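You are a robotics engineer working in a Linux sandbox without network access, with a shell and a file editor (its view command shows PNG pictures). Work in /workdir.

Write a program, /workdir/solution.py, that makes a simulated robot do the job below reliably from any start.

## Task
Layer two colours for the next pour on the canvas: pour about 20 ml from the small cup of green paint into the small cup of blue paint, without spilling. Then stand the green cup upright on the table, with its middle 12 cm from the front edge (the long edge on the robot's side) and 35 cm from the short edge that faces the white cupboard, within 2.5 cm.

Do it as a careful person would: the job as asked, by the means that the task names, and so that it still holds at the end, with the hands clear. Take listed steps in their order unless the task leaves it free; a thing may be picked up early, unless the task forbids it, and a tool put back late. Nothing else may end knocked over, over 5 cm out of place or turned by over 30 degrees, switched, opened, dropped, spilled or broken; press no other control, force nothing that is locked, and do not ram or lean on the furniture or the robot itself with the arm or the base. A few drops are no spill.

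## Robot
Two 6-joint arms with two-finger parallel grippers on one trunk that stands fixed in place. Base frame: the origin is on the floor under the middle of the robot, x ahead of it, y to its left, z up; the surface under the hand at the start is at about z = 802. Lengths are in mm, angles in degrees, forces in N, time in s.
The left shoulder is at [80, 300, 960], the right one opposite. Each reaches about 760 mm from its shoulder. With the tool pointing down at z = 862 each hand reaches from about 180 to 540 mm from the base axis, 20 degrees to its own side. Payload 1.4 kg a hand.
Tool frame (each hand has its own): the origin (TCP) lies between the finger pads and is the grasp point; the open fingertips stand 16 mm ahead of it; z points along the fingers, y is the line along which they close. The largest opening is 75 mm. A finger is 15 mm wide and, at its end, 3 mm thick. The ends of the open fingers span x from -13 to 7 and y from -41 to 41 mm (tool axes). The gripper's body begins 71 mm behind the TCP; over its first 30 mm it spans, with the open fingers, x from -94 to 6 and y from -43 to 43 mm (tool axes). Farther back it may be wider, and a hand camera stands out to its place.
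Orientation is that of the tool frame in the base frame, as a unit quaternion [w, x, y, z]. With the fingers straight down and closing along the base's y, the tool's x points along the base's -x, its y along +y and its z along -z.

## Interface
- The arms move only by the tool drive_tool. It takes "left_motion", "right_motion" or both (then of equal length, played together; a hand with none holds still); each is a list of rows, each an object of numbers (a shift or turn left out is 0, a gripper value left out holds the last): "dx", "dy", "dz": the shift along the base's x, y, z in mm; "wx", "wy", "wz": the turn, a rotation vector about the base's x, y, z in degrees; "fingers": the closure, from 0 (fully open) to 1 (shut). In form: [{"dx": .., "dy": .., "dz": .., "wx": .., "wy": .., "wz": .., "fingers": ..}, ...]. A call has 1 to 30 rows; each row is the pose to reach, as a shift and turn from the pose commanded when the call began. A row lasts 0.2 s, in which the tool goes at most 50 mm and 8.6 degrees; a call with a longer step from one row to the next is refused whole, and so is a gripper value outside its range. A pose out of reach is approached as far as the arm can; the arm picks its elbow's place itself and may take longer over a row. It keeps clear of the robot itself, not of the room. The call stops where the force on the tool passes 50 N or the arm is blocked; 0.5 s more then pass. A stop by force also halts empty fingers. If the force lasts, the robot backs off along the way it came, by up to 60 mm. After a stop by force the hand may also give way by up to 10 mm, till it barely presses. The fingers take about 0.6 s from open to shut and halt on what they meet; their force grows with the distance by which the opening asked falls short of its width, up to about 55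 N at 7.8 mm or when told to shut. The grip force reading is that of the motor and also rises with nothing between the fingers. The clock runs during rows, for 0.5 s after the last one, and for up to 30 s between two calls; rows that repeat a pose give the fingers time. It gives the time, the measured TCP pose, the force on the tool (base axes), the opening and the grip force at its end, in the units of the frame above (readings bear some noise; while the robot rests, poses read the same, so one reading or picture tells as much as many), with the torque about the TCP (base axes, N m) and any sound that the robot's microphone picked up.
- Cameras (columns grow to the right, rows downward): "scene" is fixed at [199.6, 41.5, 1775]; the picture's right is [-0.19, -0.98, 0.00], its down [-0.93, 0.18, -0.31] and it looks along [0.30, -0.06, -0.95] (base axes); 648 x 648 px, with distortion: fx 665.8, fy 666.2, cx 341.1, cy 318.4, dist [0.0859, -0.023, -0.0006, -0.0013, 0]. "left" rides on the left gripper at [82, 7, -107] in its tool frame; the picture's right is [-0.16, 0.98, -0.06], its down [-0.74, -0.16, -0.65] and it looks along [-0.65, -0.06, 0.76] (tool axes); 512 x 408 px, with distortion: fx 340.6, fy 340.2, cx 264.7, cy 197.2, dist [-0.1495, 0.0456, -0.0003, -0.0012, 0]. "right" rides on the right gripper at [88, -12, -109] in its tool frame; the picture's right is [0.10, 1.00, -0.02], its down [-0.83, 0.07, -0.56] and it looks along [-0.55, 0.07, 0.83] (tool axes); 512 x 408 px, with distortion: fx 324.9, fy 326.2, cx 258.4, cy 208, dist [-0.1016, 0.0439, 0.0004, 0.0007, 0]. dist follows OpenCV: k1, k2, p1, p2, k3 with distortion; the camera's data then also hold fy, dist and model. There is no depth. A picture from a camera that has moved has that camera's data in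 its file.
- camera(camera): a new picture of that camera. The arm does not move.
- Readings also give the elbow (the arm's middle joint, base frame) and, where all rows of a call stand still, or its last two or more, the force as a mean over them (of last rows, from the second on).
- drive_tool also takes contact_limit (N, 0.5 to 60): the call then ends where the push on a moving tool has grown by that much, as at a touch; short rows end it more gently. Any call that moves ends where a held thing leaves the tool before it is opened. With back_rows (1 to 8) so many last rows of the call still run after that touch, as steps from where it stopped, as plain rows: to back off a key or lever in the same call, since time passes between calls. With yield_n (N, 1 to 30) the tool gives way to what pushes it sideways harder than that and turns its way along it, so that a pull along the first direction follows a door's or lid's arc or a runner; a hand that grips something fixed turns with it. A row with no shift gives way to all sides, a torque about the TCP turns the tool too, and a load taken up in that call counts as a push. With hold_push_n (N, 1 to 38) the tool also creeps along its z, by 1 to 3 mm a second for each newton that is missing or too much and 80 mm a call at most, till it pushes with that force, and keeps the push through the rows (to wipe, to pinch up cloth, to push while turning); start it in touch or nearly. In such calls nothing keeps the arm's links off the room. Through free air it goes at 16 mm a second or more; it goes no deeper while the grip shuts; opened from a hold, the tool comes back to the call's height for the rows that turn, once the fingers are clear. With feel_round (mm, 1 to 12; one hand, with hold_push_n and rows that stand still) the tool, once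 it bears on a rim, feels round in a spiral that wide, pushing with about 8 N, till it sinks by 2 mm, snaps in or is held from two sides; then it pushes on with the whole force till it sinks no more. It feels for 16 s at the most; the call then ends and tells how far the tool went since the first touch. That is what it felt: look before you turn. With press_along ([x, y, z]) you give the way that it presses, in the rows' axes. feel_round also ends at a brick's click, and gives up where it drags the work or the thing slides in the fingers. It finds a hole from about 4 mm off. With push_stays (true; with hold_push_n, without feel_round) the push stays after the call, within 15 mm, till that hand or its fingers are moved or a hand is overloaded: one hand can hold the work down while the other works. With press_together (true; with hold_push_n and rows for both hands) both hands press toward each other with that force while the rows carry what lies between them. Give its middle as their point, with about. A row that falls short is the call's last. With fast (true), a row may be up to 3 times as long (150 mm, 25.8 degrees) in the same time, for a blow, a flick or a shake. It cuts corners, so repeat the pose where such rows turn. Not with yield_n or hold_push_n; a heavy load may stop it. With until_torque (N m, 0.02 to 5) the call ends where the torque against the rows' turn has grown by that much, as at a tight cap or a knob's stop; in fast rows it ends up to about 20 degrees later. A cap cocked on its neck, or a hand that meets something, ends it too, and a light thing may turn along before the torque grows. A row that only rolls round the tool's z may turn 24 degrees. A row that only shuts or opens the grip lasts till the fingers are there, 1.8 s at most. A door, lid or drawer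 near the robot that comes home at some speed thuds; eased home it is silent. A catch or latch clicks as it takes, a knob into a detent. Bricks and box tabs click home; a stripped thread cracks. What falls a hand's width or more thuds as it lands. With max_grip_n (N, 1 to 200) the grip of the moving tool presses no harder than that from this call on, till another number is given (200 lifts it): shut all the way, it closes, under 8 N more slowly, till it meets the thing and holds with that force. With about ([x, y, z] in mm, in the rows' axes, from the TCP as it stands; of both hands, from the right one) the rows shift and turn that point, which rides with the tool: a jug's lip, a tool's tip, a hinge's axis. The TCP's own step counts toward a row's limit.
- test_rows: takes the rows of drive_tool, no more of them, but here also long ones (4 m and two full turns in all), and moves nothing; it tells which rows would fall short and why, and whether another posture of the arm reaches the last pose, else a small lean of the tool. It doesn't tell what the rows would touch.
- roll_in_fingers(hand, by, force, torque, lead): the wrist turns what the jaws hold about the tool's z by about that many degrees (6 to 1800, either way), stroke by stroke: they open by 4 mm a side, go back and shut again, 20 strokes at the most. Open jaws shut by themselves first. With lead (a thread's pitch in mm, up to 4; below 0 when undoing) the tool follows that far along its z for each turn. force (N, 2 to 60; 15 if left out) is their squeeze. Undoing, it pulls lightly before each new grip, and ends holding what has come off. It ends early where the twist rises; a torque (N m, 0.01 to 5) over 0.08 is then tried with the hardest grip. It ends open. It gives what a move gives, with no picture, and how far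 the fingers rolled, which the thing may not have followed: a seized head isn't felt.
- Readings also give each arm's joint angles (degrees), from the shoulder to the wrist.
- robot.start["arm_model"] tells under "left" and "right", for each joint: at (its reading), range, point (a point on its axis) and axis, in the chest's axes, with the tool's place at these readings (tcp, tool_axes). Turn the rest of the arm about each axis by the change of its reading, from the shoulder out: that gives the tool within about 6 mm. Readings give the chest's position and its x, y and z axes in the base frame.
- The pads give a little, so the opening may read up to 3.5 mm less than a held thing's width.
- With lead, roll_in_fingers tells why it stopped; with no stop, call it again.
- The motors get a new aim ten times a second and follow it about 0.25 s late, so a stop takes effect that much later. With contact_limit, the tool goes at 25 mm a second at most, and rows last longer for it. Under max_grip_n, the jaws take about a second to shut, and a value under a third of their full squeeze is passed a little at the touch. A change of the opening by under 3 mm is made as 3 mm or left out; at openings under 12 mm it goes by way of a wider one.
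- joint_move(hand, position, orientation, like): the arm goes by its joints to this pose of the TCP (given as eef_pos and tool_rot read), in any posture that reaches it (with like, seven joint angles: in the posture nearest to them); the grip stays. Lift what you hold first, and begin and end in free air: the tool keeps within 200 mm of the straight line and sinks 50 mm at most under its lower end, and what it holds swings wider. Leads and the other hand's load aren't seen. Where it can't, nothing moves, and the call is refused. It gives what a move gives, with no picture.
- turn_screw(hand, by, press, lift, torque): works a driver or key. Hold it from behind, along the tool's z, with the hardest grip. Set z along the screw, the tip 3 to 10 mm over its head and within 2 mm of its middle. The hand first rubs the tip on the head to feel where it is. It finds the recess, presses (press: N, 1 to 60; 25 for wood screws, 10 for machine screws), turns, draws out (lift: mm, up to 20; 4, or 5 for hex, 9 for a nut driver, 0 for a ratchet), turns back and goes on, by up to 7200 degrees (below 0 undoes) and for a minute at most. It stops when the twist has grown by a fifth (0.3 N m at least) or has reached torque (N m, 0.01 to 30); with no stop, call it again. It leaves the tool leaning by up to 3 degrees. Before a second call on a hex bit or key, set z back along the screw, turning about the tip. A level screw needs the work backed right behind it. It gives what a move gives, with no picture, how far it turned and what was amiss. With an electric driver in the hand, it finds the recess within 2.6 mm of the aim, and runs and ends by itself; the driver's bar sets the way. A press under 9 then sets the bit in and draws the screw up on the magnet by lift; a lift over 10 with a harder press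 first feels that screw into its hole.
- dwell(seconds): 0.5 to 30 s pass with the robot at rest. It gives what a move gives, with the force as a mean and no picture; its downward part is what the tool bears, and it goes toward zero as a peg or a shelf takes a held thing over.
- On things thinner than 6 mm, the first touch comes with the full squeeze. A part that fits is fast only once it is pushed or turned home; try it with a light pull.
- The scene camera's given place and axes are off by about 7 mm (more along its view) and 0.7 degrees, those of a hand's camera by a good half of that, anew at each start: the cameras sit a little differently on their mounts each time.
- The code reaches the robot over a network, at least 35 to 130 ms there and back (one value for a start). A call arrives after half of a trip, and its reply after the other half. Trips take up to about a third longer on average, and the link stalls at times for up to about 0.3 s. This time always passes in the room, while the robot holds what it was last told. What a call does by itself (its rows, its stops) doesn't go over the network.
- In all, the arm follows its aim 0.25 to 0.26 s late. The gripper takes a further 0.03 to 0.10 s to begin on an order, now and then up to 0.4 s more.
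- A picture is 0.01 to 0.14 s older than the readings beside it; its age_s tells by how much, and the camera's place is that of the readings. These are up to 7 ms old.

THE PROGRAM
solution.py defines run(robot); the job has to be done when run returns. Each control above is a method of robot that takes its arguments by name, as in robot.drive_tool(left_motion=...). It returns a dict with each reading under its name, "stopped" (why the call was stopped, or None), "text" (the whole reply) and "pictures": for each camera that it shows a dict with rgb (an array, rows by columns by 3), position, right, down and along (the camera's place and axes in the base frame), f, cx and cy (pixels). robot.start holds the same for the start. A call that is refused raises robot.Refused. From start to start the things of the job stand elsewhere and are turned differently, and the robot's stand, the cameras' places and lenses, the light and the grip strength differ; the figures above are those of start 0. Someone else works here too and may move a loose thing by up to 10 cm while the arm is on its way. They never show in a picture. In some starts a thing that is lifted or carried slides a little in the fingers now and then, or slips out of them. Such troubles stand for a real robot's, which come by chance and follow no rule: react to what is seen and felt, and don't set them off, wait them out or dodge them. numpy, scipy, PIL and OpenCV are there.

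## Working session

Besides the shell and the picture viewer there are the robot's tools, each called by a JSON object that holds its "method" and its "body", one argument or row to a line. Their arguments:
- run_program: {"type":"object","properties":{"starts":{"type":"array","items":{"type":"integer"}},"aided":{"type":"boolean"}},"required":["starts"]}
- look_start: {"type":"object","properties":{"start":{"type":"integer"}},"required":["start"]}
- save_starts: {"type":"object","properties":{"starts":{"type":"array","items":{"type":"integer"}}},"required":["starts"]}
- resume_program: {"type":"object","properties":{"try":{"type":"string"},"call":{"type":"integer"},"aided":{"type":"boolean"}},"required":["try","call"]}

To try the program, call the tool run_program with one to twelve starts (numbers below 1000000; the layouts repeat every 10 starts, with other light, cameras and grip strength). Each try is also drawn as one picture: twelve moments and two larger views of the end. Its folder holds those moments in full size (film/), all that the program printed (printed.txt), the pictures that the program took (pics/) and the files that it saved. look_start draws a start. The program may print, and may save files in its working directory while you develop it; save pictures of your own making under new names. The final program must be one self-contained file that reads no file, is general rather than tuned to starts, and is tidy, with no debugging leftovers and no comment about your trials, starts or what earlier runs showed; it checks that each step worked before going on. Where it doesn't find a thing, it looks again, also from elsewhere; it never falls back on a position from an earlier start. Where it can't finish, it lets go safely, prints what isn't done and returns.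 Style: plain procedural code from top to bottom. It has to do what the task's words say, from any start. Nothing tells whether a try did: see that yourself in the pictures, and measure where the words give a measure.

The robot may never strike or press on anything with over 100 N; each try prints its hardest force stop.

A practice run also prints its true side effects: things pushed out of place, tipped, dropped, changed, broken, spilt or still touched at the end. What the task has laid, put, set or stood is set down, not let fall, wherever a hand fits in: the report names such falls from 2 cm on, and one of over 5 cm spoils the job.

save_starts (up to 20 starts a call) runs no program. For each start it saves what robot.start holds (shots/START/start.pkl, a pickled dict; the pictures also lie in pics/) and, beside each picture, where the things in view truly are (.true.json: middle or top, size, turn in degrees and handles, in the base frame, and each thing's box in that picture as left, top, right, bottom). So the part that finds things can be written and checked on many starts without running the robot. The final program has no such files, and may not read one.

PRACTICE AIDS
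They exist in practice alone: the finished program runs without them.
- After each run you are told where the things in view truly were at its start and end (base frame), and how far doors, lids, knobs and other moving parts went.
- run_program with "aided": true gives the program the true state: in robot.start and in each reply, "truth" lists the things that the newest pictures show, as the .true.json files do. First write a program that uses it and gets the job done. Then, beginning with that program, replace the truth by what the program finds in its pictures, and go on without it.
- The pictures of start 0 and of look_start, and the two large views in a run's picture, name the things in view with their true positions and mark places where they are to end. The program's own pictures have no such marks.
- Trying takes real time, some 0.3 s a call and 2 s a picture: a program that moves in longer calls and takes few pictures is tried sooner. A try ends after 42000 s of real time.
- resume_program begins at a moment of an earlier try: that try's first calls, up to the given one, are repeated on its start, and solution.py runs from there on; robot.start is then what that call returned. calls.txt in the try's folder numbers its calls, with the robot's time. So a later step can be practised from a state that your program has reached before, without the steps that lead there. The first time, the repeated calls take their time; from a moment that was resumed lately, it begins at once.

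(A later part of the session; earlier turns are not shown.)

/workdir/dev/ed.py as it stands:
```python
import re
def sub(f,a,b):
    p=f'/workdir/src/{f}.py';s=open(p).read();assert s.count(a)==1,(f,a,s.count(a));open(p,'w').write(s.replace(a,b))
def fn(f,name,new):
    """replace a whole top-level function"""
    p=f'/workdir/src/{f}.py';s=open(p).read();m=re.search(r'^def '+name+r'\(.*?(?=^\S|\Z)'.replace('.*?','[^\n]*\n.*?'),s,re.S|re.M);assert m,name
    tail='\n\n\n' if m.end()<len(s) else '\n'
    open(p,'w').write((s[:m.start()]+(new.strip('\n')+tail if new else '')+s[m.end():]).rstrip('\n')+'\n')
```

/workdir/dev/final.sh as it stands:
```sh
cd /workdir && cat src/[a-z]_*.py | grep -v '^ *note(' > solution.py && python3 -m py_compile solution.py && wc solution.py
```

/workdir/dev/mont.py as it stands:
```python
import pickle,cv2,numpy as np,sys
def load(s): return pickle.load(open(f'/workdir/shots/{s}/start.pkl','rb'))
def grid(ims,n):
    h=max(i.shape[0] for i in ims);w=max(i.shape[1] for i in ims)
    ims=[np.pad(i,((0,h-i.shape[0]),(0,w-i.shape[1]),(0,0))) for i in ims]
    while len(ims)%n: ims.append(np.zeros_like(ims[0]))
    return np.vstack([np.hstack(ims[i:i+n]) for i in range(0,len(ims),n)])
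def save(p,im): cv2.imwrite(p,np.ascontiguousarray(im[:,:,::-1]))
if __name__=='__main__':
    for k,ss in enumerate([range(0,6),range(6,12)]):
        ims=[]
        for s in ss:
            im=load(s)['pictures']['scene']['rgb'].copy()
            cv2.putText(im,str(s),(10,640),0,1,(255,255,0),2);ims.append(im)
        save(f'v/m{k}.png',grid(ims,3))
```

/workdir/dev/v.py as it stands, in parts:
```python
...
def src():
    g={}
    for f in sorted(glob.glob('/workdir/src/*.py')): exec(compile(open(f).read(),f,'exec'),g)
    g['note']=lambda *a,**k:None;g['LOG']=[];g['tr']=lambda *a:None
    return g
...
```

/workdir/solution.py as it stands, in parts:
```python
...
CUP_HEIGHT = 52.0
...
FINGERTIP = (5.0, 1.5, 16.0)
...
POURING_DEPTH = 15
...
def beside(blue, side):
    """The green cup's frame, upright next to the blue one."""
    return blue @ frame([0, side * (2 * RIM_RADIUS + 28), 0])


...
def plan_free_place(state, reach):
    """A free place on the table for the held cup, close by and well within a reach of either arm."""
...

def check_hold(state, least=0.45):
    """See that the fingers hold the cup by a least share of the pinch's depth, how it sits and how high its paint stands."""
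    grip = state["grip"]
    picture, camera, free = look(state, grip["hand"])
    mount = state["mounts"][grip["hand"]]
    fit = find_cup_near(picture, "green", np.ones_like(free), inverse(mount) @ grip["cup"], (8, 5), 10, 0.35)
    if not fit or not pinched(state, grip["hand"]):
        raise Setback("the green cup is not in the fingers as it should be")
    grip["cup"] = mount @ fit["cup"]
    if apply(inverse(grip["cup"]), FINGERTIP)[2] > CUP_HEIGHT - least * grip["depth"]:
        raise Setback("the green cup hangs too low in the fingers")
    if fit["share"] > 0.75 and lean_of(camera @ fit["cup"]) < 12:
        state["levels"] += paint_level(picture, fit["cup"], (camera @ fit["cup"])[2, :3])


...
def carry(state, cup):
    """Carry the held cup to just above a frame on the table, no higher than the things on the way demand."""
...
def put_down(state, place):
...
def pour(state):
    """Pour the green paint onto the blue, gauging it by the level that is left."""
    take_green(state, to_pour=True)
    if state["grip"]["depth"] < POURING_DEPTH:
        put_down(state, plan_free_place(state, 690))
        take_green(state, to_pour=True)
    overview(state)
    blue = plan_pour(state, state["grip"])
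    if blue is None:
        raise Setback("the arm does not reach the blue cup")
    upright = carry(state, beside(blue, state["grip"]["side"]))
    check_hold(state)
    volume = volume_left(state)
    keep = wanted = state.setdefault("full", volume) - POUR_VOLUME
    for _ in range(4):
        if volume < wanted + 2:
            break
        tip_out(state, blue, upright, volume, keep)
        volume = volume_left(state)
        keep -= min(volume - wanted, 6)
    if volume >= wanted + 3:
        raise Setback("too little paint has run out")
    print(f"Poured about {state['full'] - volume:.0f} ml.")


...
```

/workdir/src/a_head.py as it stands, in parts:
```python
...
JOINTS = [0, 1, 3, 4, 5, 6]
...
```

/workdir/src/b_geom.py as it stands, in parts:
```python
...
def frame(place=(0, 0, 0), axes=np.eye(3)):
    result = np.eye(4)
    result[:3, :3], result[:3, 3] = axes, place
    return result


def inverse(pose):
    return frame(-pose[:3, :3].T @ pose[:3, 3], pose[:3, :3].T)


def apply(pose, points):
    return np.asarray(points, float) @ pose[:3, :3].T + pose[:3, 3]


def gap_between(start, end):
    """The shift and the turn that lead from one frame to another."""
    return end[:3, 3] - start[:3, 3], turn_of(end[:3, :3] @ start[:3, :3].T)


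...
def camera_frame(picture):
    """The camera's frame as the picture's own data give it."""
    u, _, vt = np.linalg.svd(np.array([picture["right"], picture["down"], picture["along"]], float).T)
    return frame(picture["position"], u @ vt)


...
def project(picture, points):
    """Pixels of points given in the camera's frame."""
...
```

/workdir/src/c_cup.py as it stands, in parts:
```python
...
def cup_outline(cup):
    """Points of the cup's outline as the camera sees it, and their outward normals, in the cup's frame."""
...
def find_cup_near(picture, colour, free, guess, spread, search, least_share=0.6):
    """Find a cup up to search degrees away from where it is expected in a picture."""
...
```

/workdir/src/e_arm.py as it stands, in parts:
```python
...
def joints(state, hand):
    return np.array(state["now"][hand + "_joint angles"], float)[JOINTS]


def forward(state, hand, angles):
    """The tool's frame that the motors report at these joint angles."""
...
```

View /workdir/v/l.png

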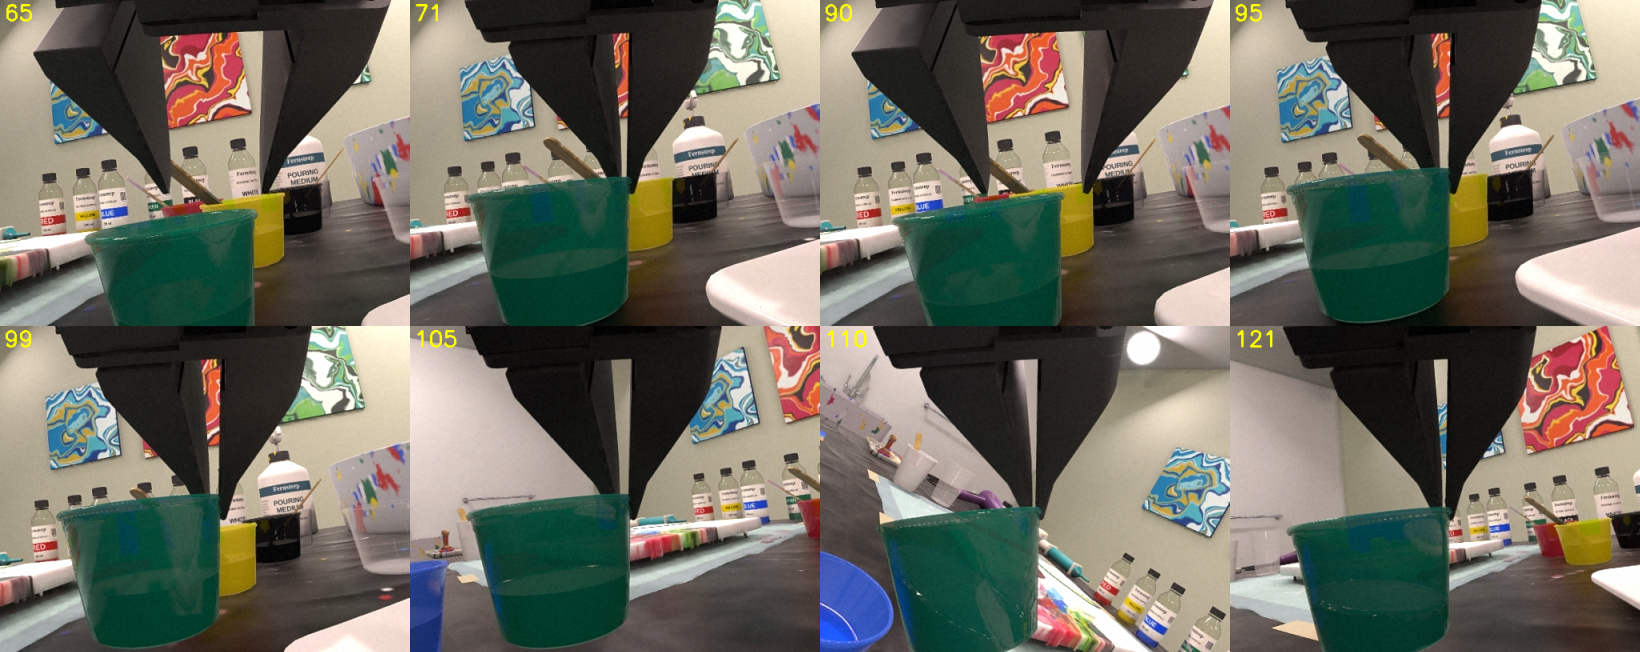

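```bash
cd /workdir && for d in runs/018_* runs/022_* runs/023_* runs/024_*; do python3 - $d <<'EOF'
import sys,re
L=[l[2:].strip() for l in open(sys.argv[1]+'/out.txt') if not l.startswith('2|')]
for i,l in enumerate(L):
    if l.startswith('down'):
        pre=L[:i][::-1]
        aims=[x[4:] for x in pre if x.startswith('aim')][:2][::-1]
        s=[x for x in pre if x.startswith('sight') and 'green' in x][0]
        pl=[x for x in pre if x.startswith('plan')][0].split()[1:5]
        print(sys.argv[1][6:].replace('_start',':'),*pl,'aim',*aims,'| near',s.split(None,2)[2].replace('green ',''),'| dz',re.findall(r'\[(.*?)\]',l)[0].split()[2],'hold',re.findall(r'\[.*?\]',L[i+1])[0])
EOF
done; cat > dev/t12.py <<'EOF'
import sys;sys.path.insert(0,'/workdir/dev')
from v import *
globals().update(src())
ims=[]
for r,s,i in ((24,38,34),(24,38,40),(18,18,34),(22,27,31),(23,32,37),(22,21,31)):
    e=L(r,s)[0][i];guess=inverse(e['camera'])@frame(e['cups']['green'])
    f=find_cup_near(e['picture'],'green',e['free'],guess,(8,2),12)
    im=cv2.resize(e['picture']['rgb'],None,fx=2,fy=2,interpolation=cv2.INTER_CUBIC)
    for c,col in ((guess,(255,255,255)),(f['cup'],(255,0,255))):
        for p in project(e['picture'],apply(c,cup_outline(c)[0])): cv2.circle(im,tuple(np.round(p*2+.5).astype(int).tolist()),2,col,-1)
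    ims.append(im[::-1,::-1][400:,150:750])
save('/workdir/v/l.png',grid(ims,3))
EOF
python3 dev/t12.py
```

```text
18:11 left 1 29 12 aim [ 1.8 -0.5 -0.4] [7.2 1.8 0.1] | near 31 [8.1 2.2 0.2] [-0.4  0.2] 0.93 0.48 | dz 0.1 hold [ 6.6 -0.  -1.3]
18:11 right -1 45 18 aim [ 0.6 -0.6  0.6] [0.9 0.6 0.2] | near 39 [ 1.7 -0.8  0.3] [1.1 0.2] 0.92 0.92 | dz -2.5 hold [ 2.  -2.9  0.8]
18:12 right -1 37 16 aim [0.5 0.3 0.5] [ 1.5 -1.1  0.4] | near 34 [ 1.7 -2.   0.3] [0.4 0.1] 0.97 0.62 | dz 2.1 hold [ 1.7 -1.7  2.3]
18:13 right -1 45 18 aim [ 0.5 -0.4  1. ] [ 1.8 -1.  -1. ] | near 31 [ 1.9 -1.2 -1.7] [0.7 0.4] 0.97 0.66 | dz 2.2 hold [-0.  -1.1  6.1]
18:15 right -1 37 16 aim [ 0.9 -0.5  0.5] [ 1.9 -0.7 -0. ] | near 34 [ 1.9 -0.5 -0.2] [ 0.5 -0.2] 0.75 0.49 | dz 2.9 hold [ 0.1 -2.8 -0.1]
18:17 right -1 34 16 aim [ 1.2 -1.1 -0.1] [ 6.9 -0.1  2.2] | near 39 [6.9 0.1 2.3] [ 1.2 -0.4] 0.78 0.40 | dz -1.9 hold [ 0.7 -3.2  1.2]
18:17 left 1 45 18 aim [-0.4 -0.1  1.3] [1.  0.3 0.8] | near 63 [1.8 0.5 0.7] [ 0.4 -0.6] 0.96 0.72 | dz 0.3 hold [3.5 3.1 1.6]
18:18 right -1 31 15 aim [ 3.   1.2 -0.8] [ 1.6 -6.7  4.9] | near 34 [ 0.8 -9.5  6.3] [ 1.1 -1. ] 0.89 0.55 | dz -2.1 hold [ 5.  -1.5 -2.2]
18:18 right -1 41 17 aim [ 1.  -0.6  1. ] [ 3.7  0.4 -0.5] | near 42 [ 4.3  0.9 -1. ] [-0.  -0.1] 0.99 0.60 | dz 0.2 hold [ 3.6 -1.5  0.5]
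22:10 right -1 37 16 aim [ 0.7 -0.4  0.6] [ 1.2 -2.  -0.7] | near 31 [ 1.6 -3.9 -1.6] [0.8 0.6] 0.95 0.78 | dz 1.7 hold [ 1.9 -1.2  3.3]
22:14 left -1 41 17 aim [-0.6 -0.4  0.6] [-0.4 -0.8  0. ] | near 31 [-0.6 -1.3 -0.2] [ 0.5 -0.2] 1.00 0.73 | dz -2.2 hold [ 4.3 -3.   1.1]
22:16 right -1 37 16 aim [0.2 0.6 0.9] [ 0.8 -0.8 -0.4] | near 31 [ 0.9 -1.6 -0.9] [0.6 0.2] 0.89 0.73 | dz -1.5 hold [ 1.7 -2.1  1.8]
22:19 right -1 29 12 aim [1.2 1.9 0.5] [ 1.9  0.5 -0.2] | near 31 [ 2.6 -0.8 -0.5] [-1.7  0.3] 0.88 0.88 | dz -1. hold [ 3.  -1.6  2.1]
22:19 right -1 45 18 aim [-1.4 -0.7  0.9] [ 0.3 -2.2 -0.2] | near 39 [ 0.6 -4.3 -0.5] [0.2 1.2] 0.95 0.95 | dz -0.9 hold [ 2.2 -1.9  2.3]
22:21 left 1 29 12 aim [ 0.9 -0.  -0.3] [6.8 1.8 0.5] | near 31 [8.1 2.8 0.8] [ 0.2 -2.4] 0.90 0.54 | dz 1.2 hold [ 8.  -0.5 -2.3]
22:21 right -1 45 18 aim [-0.  -0.3  0.6] [ 0.8 -1.1 -1. ] | near 39 [ 1.3 -1.6 -1.8] [0.8 0.5] 0.98 0.73 | dz 1.6 hold [ 2.5 -2.9  2.8]
22:27 right -1 31 15 aim [-0.1 -0.   0.5] [ 1.  -2.9 -0.2] | near 31 [ 1.1 -3.5 -0.4] [0.5 0. ] 0.92 0.54 | dz -0.4 hold [ 1.6 -2.   2.5]
22:29 right -1 29 12 aim [0.9 1.4 0.4] [ 0.8 -1.3  0. ] | near 31 [ 1.  -3.2 -0.1] [-0.2  0.7] 0.81 0.81 | dz 1.4 hold [ 4.9 -0.6  0.3]
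22:29 right -1 45 18 aim [-0.1 -0.   1.4] [ 0.3 -1.5 -0.3] | near 39 [ 0.4 -3.2 -0.8] [0.6 0.5] 0.91 0.91 | dz 1.1 hold [ 3.3 -2.2  3.3]
22:31 left 1 29 12 aim [ 0.3 -0.  -0.8] [ 5.5  1.4 -0.8] | near 39 [ 7.   1.9 -0.7] [-0.6 -0.4] 0.99 0.63 | dz -0.1 hold [ 5.3  0.3 -2.5]
22:31 right -1 45 18 aim [ 1.6 -0.1  0.4] [ 3.1 -1.5 -0.2] | near 47 [ 4.1 -2.1 -0.4] [1.1 0.1] 0.95 0.71 | dz -1.9 hold [ 2.7 -2.4  3. ]
23:32 right -1 37 16 aim [ 0.1 -0.4  1.1] [ 0.5 -0.2  0.2] | near 37 [ 0.8 -0.4  0.1] [0.  0.3] 0.87 0.87 | dz 1.7 hold [ 8.2 -0.5 -3. ]
23:32 left 1 45 18 aim [-0.1 -1.4  0.5] [ 2.1 -0.7  1.4] | near 60 [ 3.5 -0.2  1.9] [-0.  -0.1] 0.97 0.68 | dz 1.4 hold [ 3.   2.  -1.3]
23:33 right -1 41 17 aim [1.1 0.2 0. ] [ 2.1 -2.1  1.4] | near 40 [ 2.3 -2.8  1.7] [0.9 0.1] 0.91 0.61 | dz 1.1 hold [ 2.7 -2.2  0.6]
23:33 right -1 45 18 aim [ 0.6 -0.2 -0.2] [ 2.4 -2.4  0.6] | near 57 [ 2.6 -3.   0.7] [1. 0.] 0.89 0.60 | dz 2.2 hold [ 1.9 -3.3  2.8]
23:35 right -1 37 16 aim [0.7 0.3 0.8] [ 1.9 -1.1  1.9] | near 40 [ 2.1 -1.8  2.1] [0.6 2.1] 0.89 0.64 | dz -0.5 hold [ 1.2 -3.   2. ]
23:35 right -1 45 18 aim [0.6 0.5 0.6] [ 0.9 -0.6  1. ] | near 57 [ 0.9 -1.2  1. ] [0.7 0.2] 0.96 0.66 | dz 1. hold [ 1.3 -3.   1.8]
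23:36 right -1 37 16 aim [-0.9  8.9  1.3] | near 32 [ 0.2 14.4  2.3] [-3.6 -0.1] 0.73 0.73 | dz 1.5 hold [ 5.3 -1.9 -1.8]
23:36 right -1 41 17 aim [-0.2  0.4  1.2] [ 0.7 -0.6 -0. ] | near 49 [ 1.6 -1.2 -0.4] [0.6 0.5] 0.90 0.90 | dz 0.3 hold [ 5.  -2.  -0.9]
24:32 right -1 37 16 aim [0.2 0.4 1.1] [ 0.6 -0.4 -0.3] | near 31 [ 0.9 -1.6 -1. ] [0.1 0.6] 0.86 0.86 | dz -0.7 hold [ 3.  -2.3  3.6]
24:32 right -1 45 18 aim [-0.2  0.8  0.8] [ 0.4 -0.6  0.1] | near 46 [ 0.7 -1.2  0. ] [-0.   0.1] 0.92 0.92 | dz 2.8 hold [ 5.9 -1.3 -1.7]
24:34 left -1 41 17 aim [-0.1  1.  -0.1] [ 0.2 -0.6 -0.4] | near 31 [ 0.2 -1.  -0.4] [ 0.2 -0.5] 0.97 0.54 | dz 0.4 hold [ 2.4 -2.6  1.3]
24:34 left 1 45 18 aim [-0.1 -0.3 -0.2] [ 0.3  1.1 -0.4] | near 48 [ 0.4  1.8 -0.5] [-0.3 -0.1] 0.99 0.61 | dz 0.4 hold [1.7 3.2 1.7]
24:37 right -1 34 16 aim [ 2.1 -0.8  0.7] [ 2.6 -1.2  0.3] | near 34 [ 3.6 -1.4  0.2] [1.1 0.2] 0.93 0.70 | dz -0.2 hold [ 1.8 -3.3  1.6]
24:37 right -1 45 18 aim [ 0.5 -0.   0.6] [ 1.6 -1.5  1. ] | near 51 [ 2.4 -2.6  1.3] [ 1.1 -0.1] 1.00 0.76 | dz 2.6 hold [ 1.8 -2.5 -0.2]
24:38 right -1 31 15 aim [ 2.   1.4 -0.2] [ 1.6 -9.4  9.3] | near 34 [  0.5 -12.1  10.5] [ 0.4 -1.2] 0.75 0.50 | dz -3.1 hold [ 5.3  1.5 -4.1]
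24:38 right -1 31 15 aim [ 2.1 -0.  -0.3] [ 1.7 -6.5  5. ] | near 40 [ 1.1 -8.8  6.1] [-0.  -0.2] 0.92 0.64 | dz -0.3 hold [ 3. -2. -2.]
24:38 right -1 45 18 aim [ 0.3  1.5 -0.6] [ 1.3 -0.  -0.3] | near 55 [ 1.6 -0.3 -0.3] [ 0.5 -0.4] 0.89 0.66 | dz 1.5 hold [ 2.2 -1.6 -2.2]
```

View /workdir/v/l.png

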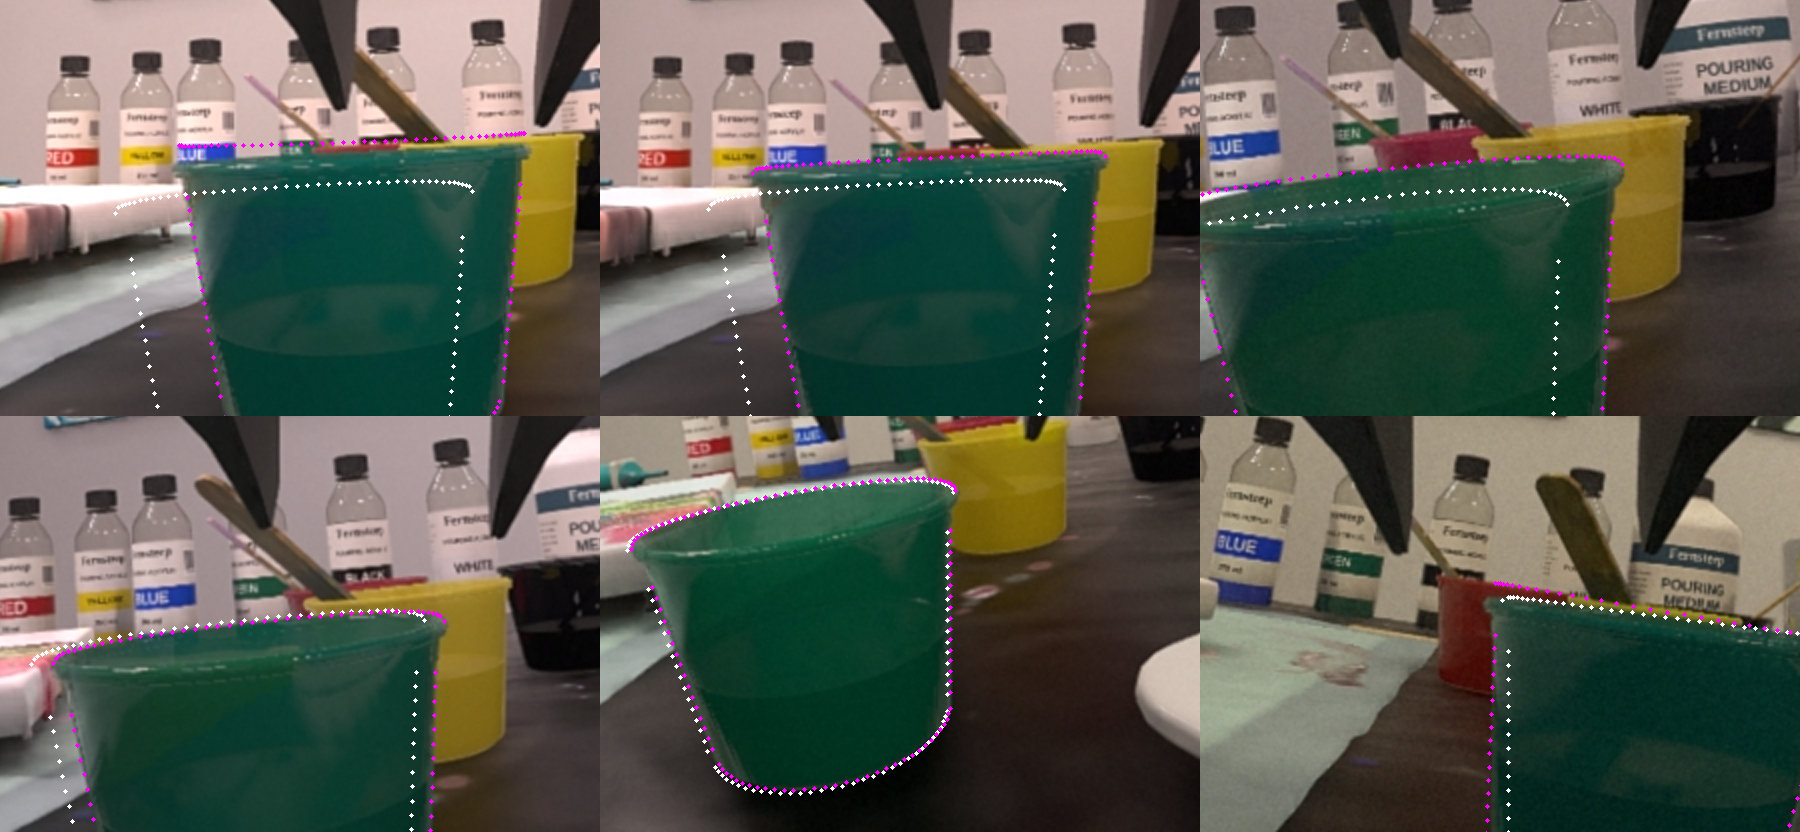

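```bash
cd /workdir && cat > dev/t13.py <<'EOF'
import sys;sys.path.insert(0,'/workdir/dev')
from v import *
globals().update(src())
for r,s,ids in ((24,38,(32,34,35,38,40,41,42)),(18,18,(32,34,35,42)),(22,27,(29,31,32)),(22,21,(29,31,32)),(22,19,(29,31,32))):
    log,start,moves,st=L(r,s)
    for i in ids:
        e=log[i];h=e['name']
        if h=='scene': continue
        S=dict(start=start,now=e['now'],errors=e['errors'])
        e0=[x for x in log if x['name']==h][0]
        m0=inverse(forward(S,h,np.array(e0['now'][h+'_joint angles'])[JOINTS]))@camera_frame(e0['picture'])
        print(r,s,i,e['by'],joints(S,h),*gap_between(forward(S,h,joints(S,h))@m0,camera_frame(e['picture'])),e['now'][h+'_ft_force'],e['now'][h+'_torque'],e['picture'].get('age_s'),e['errors'][h][:6])
EOF
python3 dev/t13.py; grep -A14 -m1 'aim' runs/024_start38/out.txt | cut -c1-160
```

```text
24 38 32 sight [ 26.3  56.5  55.6  21.3 110.9  12.1] [-0.  -0.3  0.1] [ 0. -0. -0.] [-0.6, 0.1, 2.5] [0.0, 0.06, -0.06] 0.084 [ 0.1 -0.1 -0.9 -1.9 -2.9  2.6]
24 38 34 sight [ 22.   71.   35.6  17.4 104.7  14.7] [-0.1 -0.3 -0.5] [ 0.   0.1 -0.1] [-8.7, -3.4, 0.1] [-0.02, -0.04, 0.03] 0.089 [-0.3  0.1 -0.1 -3.  -2.8  2.2]
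24 38 35 check_hold [ 20.6  69.8  42.   12.6 103.5  13.6] [0.5 0.4 0.5] [ 0.1 -0.1  0. ] [-2.6, -0.8, 0.0] [-0.05, 0.12, 0.02] 0.087 [-0.1  0.2 -0.2 -2.9 -2.7  2.4]
24 38 38 sight [ 25.8  57.3  54.   22.4 110.3  12.7] [ 0.3 -0.4 -0.3] [ 0.1 -0.  -0. ] [-0.3, -0.3, 2.5] [0.0, 0.03, -0.01] 0.063 [-0.1  0.2 -0.2 -2.9 -2.7  2.4]
24 38 40 sight [ 21.4  70.1  37.3  16.6 104.4  14.2] [ 0.3 -0.1 -0.3] [ 0.1 -0.  -0. ] [-6.1, -3.4, 0.1] [-0.06, 0.01, -0.04] 0.073 [-0.   0.3  0.1 -3.3 -2.5  2.4]
24 38 41 check_hold [ 20.4  70.4  41.8  11.5 103.1  13.5] [-0.3  0.4 -0.2] [ 0.  0. -0.] [2.6, 1.7, -0.4] [0.03, -0.12, -0.04] 0.065 [ 0.1  0.4  0.1 -3.4 -2.3  2.6]
24 38 42 check_hold [ 20.7  66.   46.3  12.2 103.5  13.8] [ 0.1 -0.6 -0. ] [ 0. -0.  0.] [-1.8, 0.0, -1.6] [0.0, 0.0, 0.02] 0.096 [ 0.1  0.4  0.1 -3.4 -2.3  2.6]
18 18 32 sight [ 29.7  59.1  49.3  26.4 113.3  14.7] [-0.4 -0.4 -0. ] [-0.2 -0.  -0.1] [-1.5, -0.6, -1.0] [0.04, 0.02, -0.02] 0.021 [ 0.8  0.5 -1.5 -2.1 -2.9  2.5]
18 18 34 sight [ 21.5  71.2  32.1  21.1 104.2  14.8] [-0.3 -0.1  0.2] [-0.1  0.  -0.1] [-7.4, -2.8, 0.0] [-0.04, 0.0, 0.02] 0.045 [ 0.5  0.7 -0.2 -3.8 -2.3  2. ]
18 18 35 check_hold [ 20.5  68.9  44.1  11.6 102.9  14. ] [-0.4 -0.6 -0.3] [-0.2  0.2 -0.1] [-11.5, -4.7, -0.1] [0.05, -0.07, -0.03] 0.045 [ 0.8  0.6 -0.1 -3.8 -1.9  2.2]
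18 18 42 sight [ 20.4  62.2  41.8  30.3 100.   14.7] [-0.1 -0.2 -0.1] [-0.2  0.  -0.1] [-8.3, -2.3, -0.6] [0.01, 0.02, -0.02] 0.028 [ 1.   0.9 -1.6 -2.5 -2.   2.5]
22 27 29 sight [ 29.5  54.8  58.5  14.9 108.5  15.7] [0.1 0.5 0. ] [-0.   0.   0.1] [1.2, 0.1, 1.5] [-0.03, 0.04, 0.0] 0.035 [-0.1  1.2 -1.3  3.2  1.   0.7]
22 27 31 sight [ 23.6  64.   48.1   5.6 101.1  16.1] [0.3 0.2 0.3] [ 0.  -0.1  0. ] [-8.6, -2.7, 0.5] [-0.05, -0.04, -0.03] 0.027 [-0.1  1.2 -1.3  3.2  1.1  0.8]
22 27 32 check_hold [ 22.9  66.   51.6   0.5 100.4  16.4] [0.2 0.2 0.2] [ 0.  -0.1  0. ] [-5.9, -2.8, 1.5] [-0.09, 0.18, 0.0] 0.053 [ 0.   1.1 -1.1  3.   1.2  0.8]
22 21 29 sight [ 28.3  55.5  58.5  10.4 109.7  15.4] [-0.1  0.6 -0.2] [ 0. -0. -0.] [0.1, -0.5, 2.5] [0.02, 0.0, -0.02] 0.085 [-0.4  0.8 -0.1  4.1  0.3  0.4]
22 21 31 sight [ 22.4  66.6  43.4   5.1 102.2  16.3] [-0.1  0.3  0.1] [ 0.1 -0.1 -0. ] [-6.6, 2.3, 0.2] [-0.02, -0.02, -0.03] 0.09 [-0.2  1.  -0.1  3.7  0.5  0.5]
22 21 32 check_hold [ 21.8  71.   39.1   4.  101.5  15. ] [0.1 0.5 0.2] [0.  0.  0.1] [-8.6, 2.6, 0.7] [-0.04, -0.03, -0.06] 0.092 [-0.1  1.2 -0.2  3.5  0.7  0.7]
22 19 29 sight [ 32.2  66.6  30.9  29.2 120.   29.5] [-0.3  0.1 -0.3] [-0.  0. -0.] [-0.9, 0.1, 1.8] [-0.04, 0.05, 0.04] 0.042 [ 0.2  1.  -0.7  4.   2.  -2.4]
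22 19 31 sight [ 24.9  73.1  28.1  16.1 114.1  27.5] [-0.7  0.5  0.4] [-0.  -0.  -0.1] [-1.2, 0.6, 1.1] [-0.05, 0.01, 0.0] 0.03 [-0.2  1.7 -0.9  3.4  2.  -2.9]
22 19 32 check_hold [ 24.8  74.4  31.5  12.1 114.2  28.5] [-0.   0.   0.7] [-0.  -0.1 -0.1] [-3.2, -1.7, 1.1] [0.0, -0.04, -0.04] 0.037 [-0.1  1.8 -0.5  3.   2.1 -2.8]
1|  aim [ 2.   1.4 -0.2]
2|      nudge [ 0.3 -1.  -4.8] [-0.2  0.3 -0. ]
1|  overview 33 {'blue': array([425. ,  76.4, 801.4]), 'green': array([697.9, -30.1, 801.4])}
1|  sight right 34 blue -
1|  sight right 34 green [  0.5 -12.1  10.5] [ 0.4 -1.2] 0.75 0.50
1|  errors right [ -0.1   0.2  -0.2  -2.9  -2.7   2.4 -24.6  -3.2   7. ]
1|  aim [ 1.6 -9.4  9.3]
2|      nudge [ 0.  -0.9  5.4] [ 0.3 -0.5  0. ]
2|      nudge [-0.7  0.1  3.1] [ 0.2 -0.2  0.1]
1|  down [ 0.7 -0.1 -3.1] [-0.2  0.2 -0.1] 42.30 ('TRUE', [714.0, -39.0, 823.0], 0, [797.0, 849.0])
1|  hold 35 4.00 [ 5.3  1.5 -4.1] [ 3.2  0.2 -0. ] 0.93 at [701.5 -39.9 806.4] 3.06 ('TRUE', [714.0, -43.0, 824.0], 3, [796.0, 853.0])
0|SETBACK the green cup hangs too low in the fingers
0|STEP pour 101.30
1|  overview 36 {'blue': array([425. ,  76.4, 801.4]), 'green': array([697.8, -33.7, 801.4])}
0|plan right -1 31 15 cost 6.55 room 15.13 [ 21.5  70.2  43.5  10.6 104.5  14.3]
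```

```bash
cd /workdir && for d in runs/018_* runs/022_* runs/023_* runs/024_*; do python3 - $d <<'EOF'
import sys,re
import numpy as np
L=[l[2:].strip() for l in open(sys.argv[1]+'/out.txt') if not l.startswith('2|')]
out=[]
for l in L:
    if l.startswith('plan'): dep=float(l.split()[4]);out.append([sys.argv[1][6:].replace('_start',':'),l.split()[3],l.split()[4],'|']);x=0
    if l.startswith('hold') and '[' in l:
        v=np.array(re.findall(r'\[(.*?)\]',l)[0].split(),float);dep+=v[2];x+=v[0];out[-1].append(f'{dep:.0f}/{x:.0f}/{l.split()[2][:3]}')
    if l.startswith('tipped'): out[-1].append('POUR')
    if l.startswith('SETBACK') and out: out[-1].append('SB')
for o in out:
    if len(o)>5: print(*o)
EOF
done
```

```text
18:11 29 12 | 11/7/4.2 11/6/4.2 10/6/4.2
18:11 45 18 | 19/2/5.7 19/2/5.7 19/5/5.7 19/3/5.7 POUR 19/3/5.5 20/3/5.5 21/3/5.5 20/3/5.5 19/3/5.5 19/3/5.2
18:12 37 16 | 18/2/6.0 19/2/6.0 18/5/5.8 18/4/5.8 POUR 17/10/5.0 17/10/4.8 17/10/4.8 17/9/4.8
18:13 45 18 | 24/0/6.3 24/-0/6.3 23/2/6.3 23/2/6.3 POUR 22/5/5.7 22/5/5.7 22/6/5.7 22/5/5.7
18:15 37 16 | 16/0/5.8 16/1/5.8 15/5/5.4 15/5/5.4 POUR 15/9/4.8 15/10/4.8 15/9/4.8 15/9/4.8
18:17 34 16 | 17/1/6.1 17/1/6.1 17/1/6.1 17/1/6.1 POUR 16/6/5.5 16/6/5.5 16/6/5.5 16/9/5.2 SB
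18:17 45 18 | 20/4/5.2 20/4/5.2 20/5/5.2
18:18 31 15 | 13/5/5.1 13/6/5.1 SB
18:18 41 17 | 18/4/5.3 18/3/5.3 17/4/5.3 17/7/4.9 POUR 17/7/4.8 17/7/4.8 17/7/4.8 17/7/4.8 17/7/4.8
22:10 37 16 | 19/2/6.5 19/2/6.1 18/3/6.1 18/4/6.1 POUR 18/5/5.7 18/5/5.7 18/6/5.7 18/6/5.7
22:14 41 17 | 18/4/5.5 18/4/5.5 19/3/5.5 19/4/5.5 POUR 19/4/5.3 19/3/5.3 18/4/5.3 19/4/5.3
22:16 37 16 | 18/2/6.4 17/2/6.4 17/4/5.9 17/5/5.9 POUR 17/5/5.6 17/5/5.6 17/5/5.6 17/9/4.8
22:19 29 12 | 14/3/5.4 14/4/5.4 14/4/5.4
22:19 45 18 | 20/2/5.4 20/4/5.4 21/1/5.4 21/2/5.4 POUR 21/1/5.4 21/1/5.4 21/1/5.4 21/3/5.4
22:21 29 12 | 10/8/3.8 10/8/3.8 10/8/3.8
22:21 45 18 | 21/2/6.2 21/2/6.2 21/2/6.2 21/2/6.2 POUR 21/2/6.1 21/2/6.1 22/2/6.1 21/3/5.9
22:27 31 15 | 18/2/6.5 17/3/6.3 17/3/6.1 17/3/6.1 POUR 17/3/5.9 17/3/5.9 17/3/6.1 17/4/6.1
22:29 29 12 | 12/5/5.0 12/6/5.0 12/6/5.0
22:29 45 18 | 21/3/5.8 22/3/5.8 22/2/5.8 21/4/5.8 POUR 22/2/5.5 22/2/5.5 22/2/5.5 21/4/5.5
22:31 29 12 | 10/5/4.2 7/7/3.4 6/9/3.4
22:31 45 18 | 21/3/6.1 15/8/4.6 13/11/3.8 13/12/3.8 POUR 12/11/3.4 12/11/3.4 12/12/3.4 12/11/3.4
23:32 37 16 | 13/8/4.7 13/9/4.7 12/11/4.7 12/10/4.7 POUR 10/12/3.5 10/11/3.5 10/11/3.5 10/11/3.5 6/11/2.3 SB 6/12/2.3 SB
23:32 45 18 | 17/3/4.7 17/3/4.7 17/3/4.7
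23:33 41 17 | 18/3/5.6 18/2/5.6 18/2/5.6 19/1/5.6 SB 18/4/5.6
23:33 45 18 | 21/2/5.9 21/2/5.9 21/3/5.6 20/6/5.2 POUR 21/5/5.2 21/5/5.2 21/7/5.2 21/7/5.2 22/4/5.2 21/5/5.2 20/11/4.9
23:35 37 16 | 18/1/5.9 18/2/5.9 18/2/5.9 18/1/5.9 SB 18/2/5.9
23:35 45 18 | 20/1/5.6 20/1/5.6 20/2/5.6 20/4/5.2 POUR 20/4/5.2 20/4/5.2 20/4/5.2 20/4/5.2
23:36 37 16 | 14/5/5.6 16/6/5.3 15/8/5.3 14/10/4.6 SB 14/10/4.6
23:36 41 17 | 16/5/5.6 17/4/5.6 17/4/5.3 16/4/5.3 POUR 16/4/5.3 16/5/5.3 16/5/5.3 17/7/5.0
24:32 37 16 | 20/3/6.2 20/3/6.2 19/4/6.2 20/3/6.2 SB 20/4/6.2
24:32 45 18 | 16/6/5.1 16/8/5.1 17/6/5.1 16/6/5.1 POUR 16/10/4.7 16/9/4.7 16/9/4.7 16/9/4.7
24:34 41 17 | 18/2/5.3 18/2/5.3 18/3/5.3 18/2/5.3 SB 18/3/5.3
24:34 45 18 | 20/2/5.3 20/2/5.6 19/3/5.6 19/2/5.6 POUR 19/2/5.3 19/2/5.3 20/2/5.3 20/2/5.3
24:37 34 16 | 18/2/6.1 18/2/6.1 17/3/6.1 17/3/6.1 SB 18/4/6.1
24:37 45 18 | 18/2/5.1 18/2/5.3 18/3/5.3 18/2/5.3 POUR 18/3/5.1 18/2/5.1 18/3/5.1 18/2/5.1
24:38 31 15 | 11/5/4.0 SB
24:38 31 15 | 13/3/5.2 13/4/5.2 13/4/5.2 13/4/5.2 SB 13/4/5.2
24:38 45 18 | 16/2/4.8 16/2/4.8 16/3/4.8 16/2/4.8 POUR 16/3/4.6 16/3/4.6 16/4/4.6 16/2/4.6
```

```bash
cd /workdir && cp solution.py dev/solution_run025.py && python3 - <<'EOF'
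import sys;sys.path.insert(0,'/workdir/dev')
from ed import *
sub('g_task','''def check_hold(state, least=0.45):''','''def held_depth(grip):
    """How far below the held cup's rim the fingertips were last seen to be."""
    return CUP_HEIGHT - apply(inverse(grip["cup"]), FINGERTIP)[2]


def check_hold(state, least=0.45):''')
sub('g_task','''    if apply(inverse(grip["cup"]), FINGERTIP)[2] > CUP_HEIGHT - least * grip["depth"]:''','''    if held_depth(grip) < least * grip["depth"]:''')
sub('g_task','''    if state["grip"]["depth"] < POURING_DEPTH:
        put_down(state, plan_free_place(state, 690))
''','''    if min(state["grip"]["depth"], held_depth(state["grip"])) < POURING_DEPTH:
        put_down(state, plan_free_place(state, 690))  # nearer to the arm, the cup can be pinched deeper
''')
sub('g_task','''    upright = carry(state, beside(blue, state["grip"]["side"]))
    check_hold(state)
''','''    upright = carry(state, beside(blue, state["grip"]["side"]))
    check_hold(state, least=0.6)
''')
EOF
sh dev/final.sh
```

```text
 1236  7359 58942 solution.py
```

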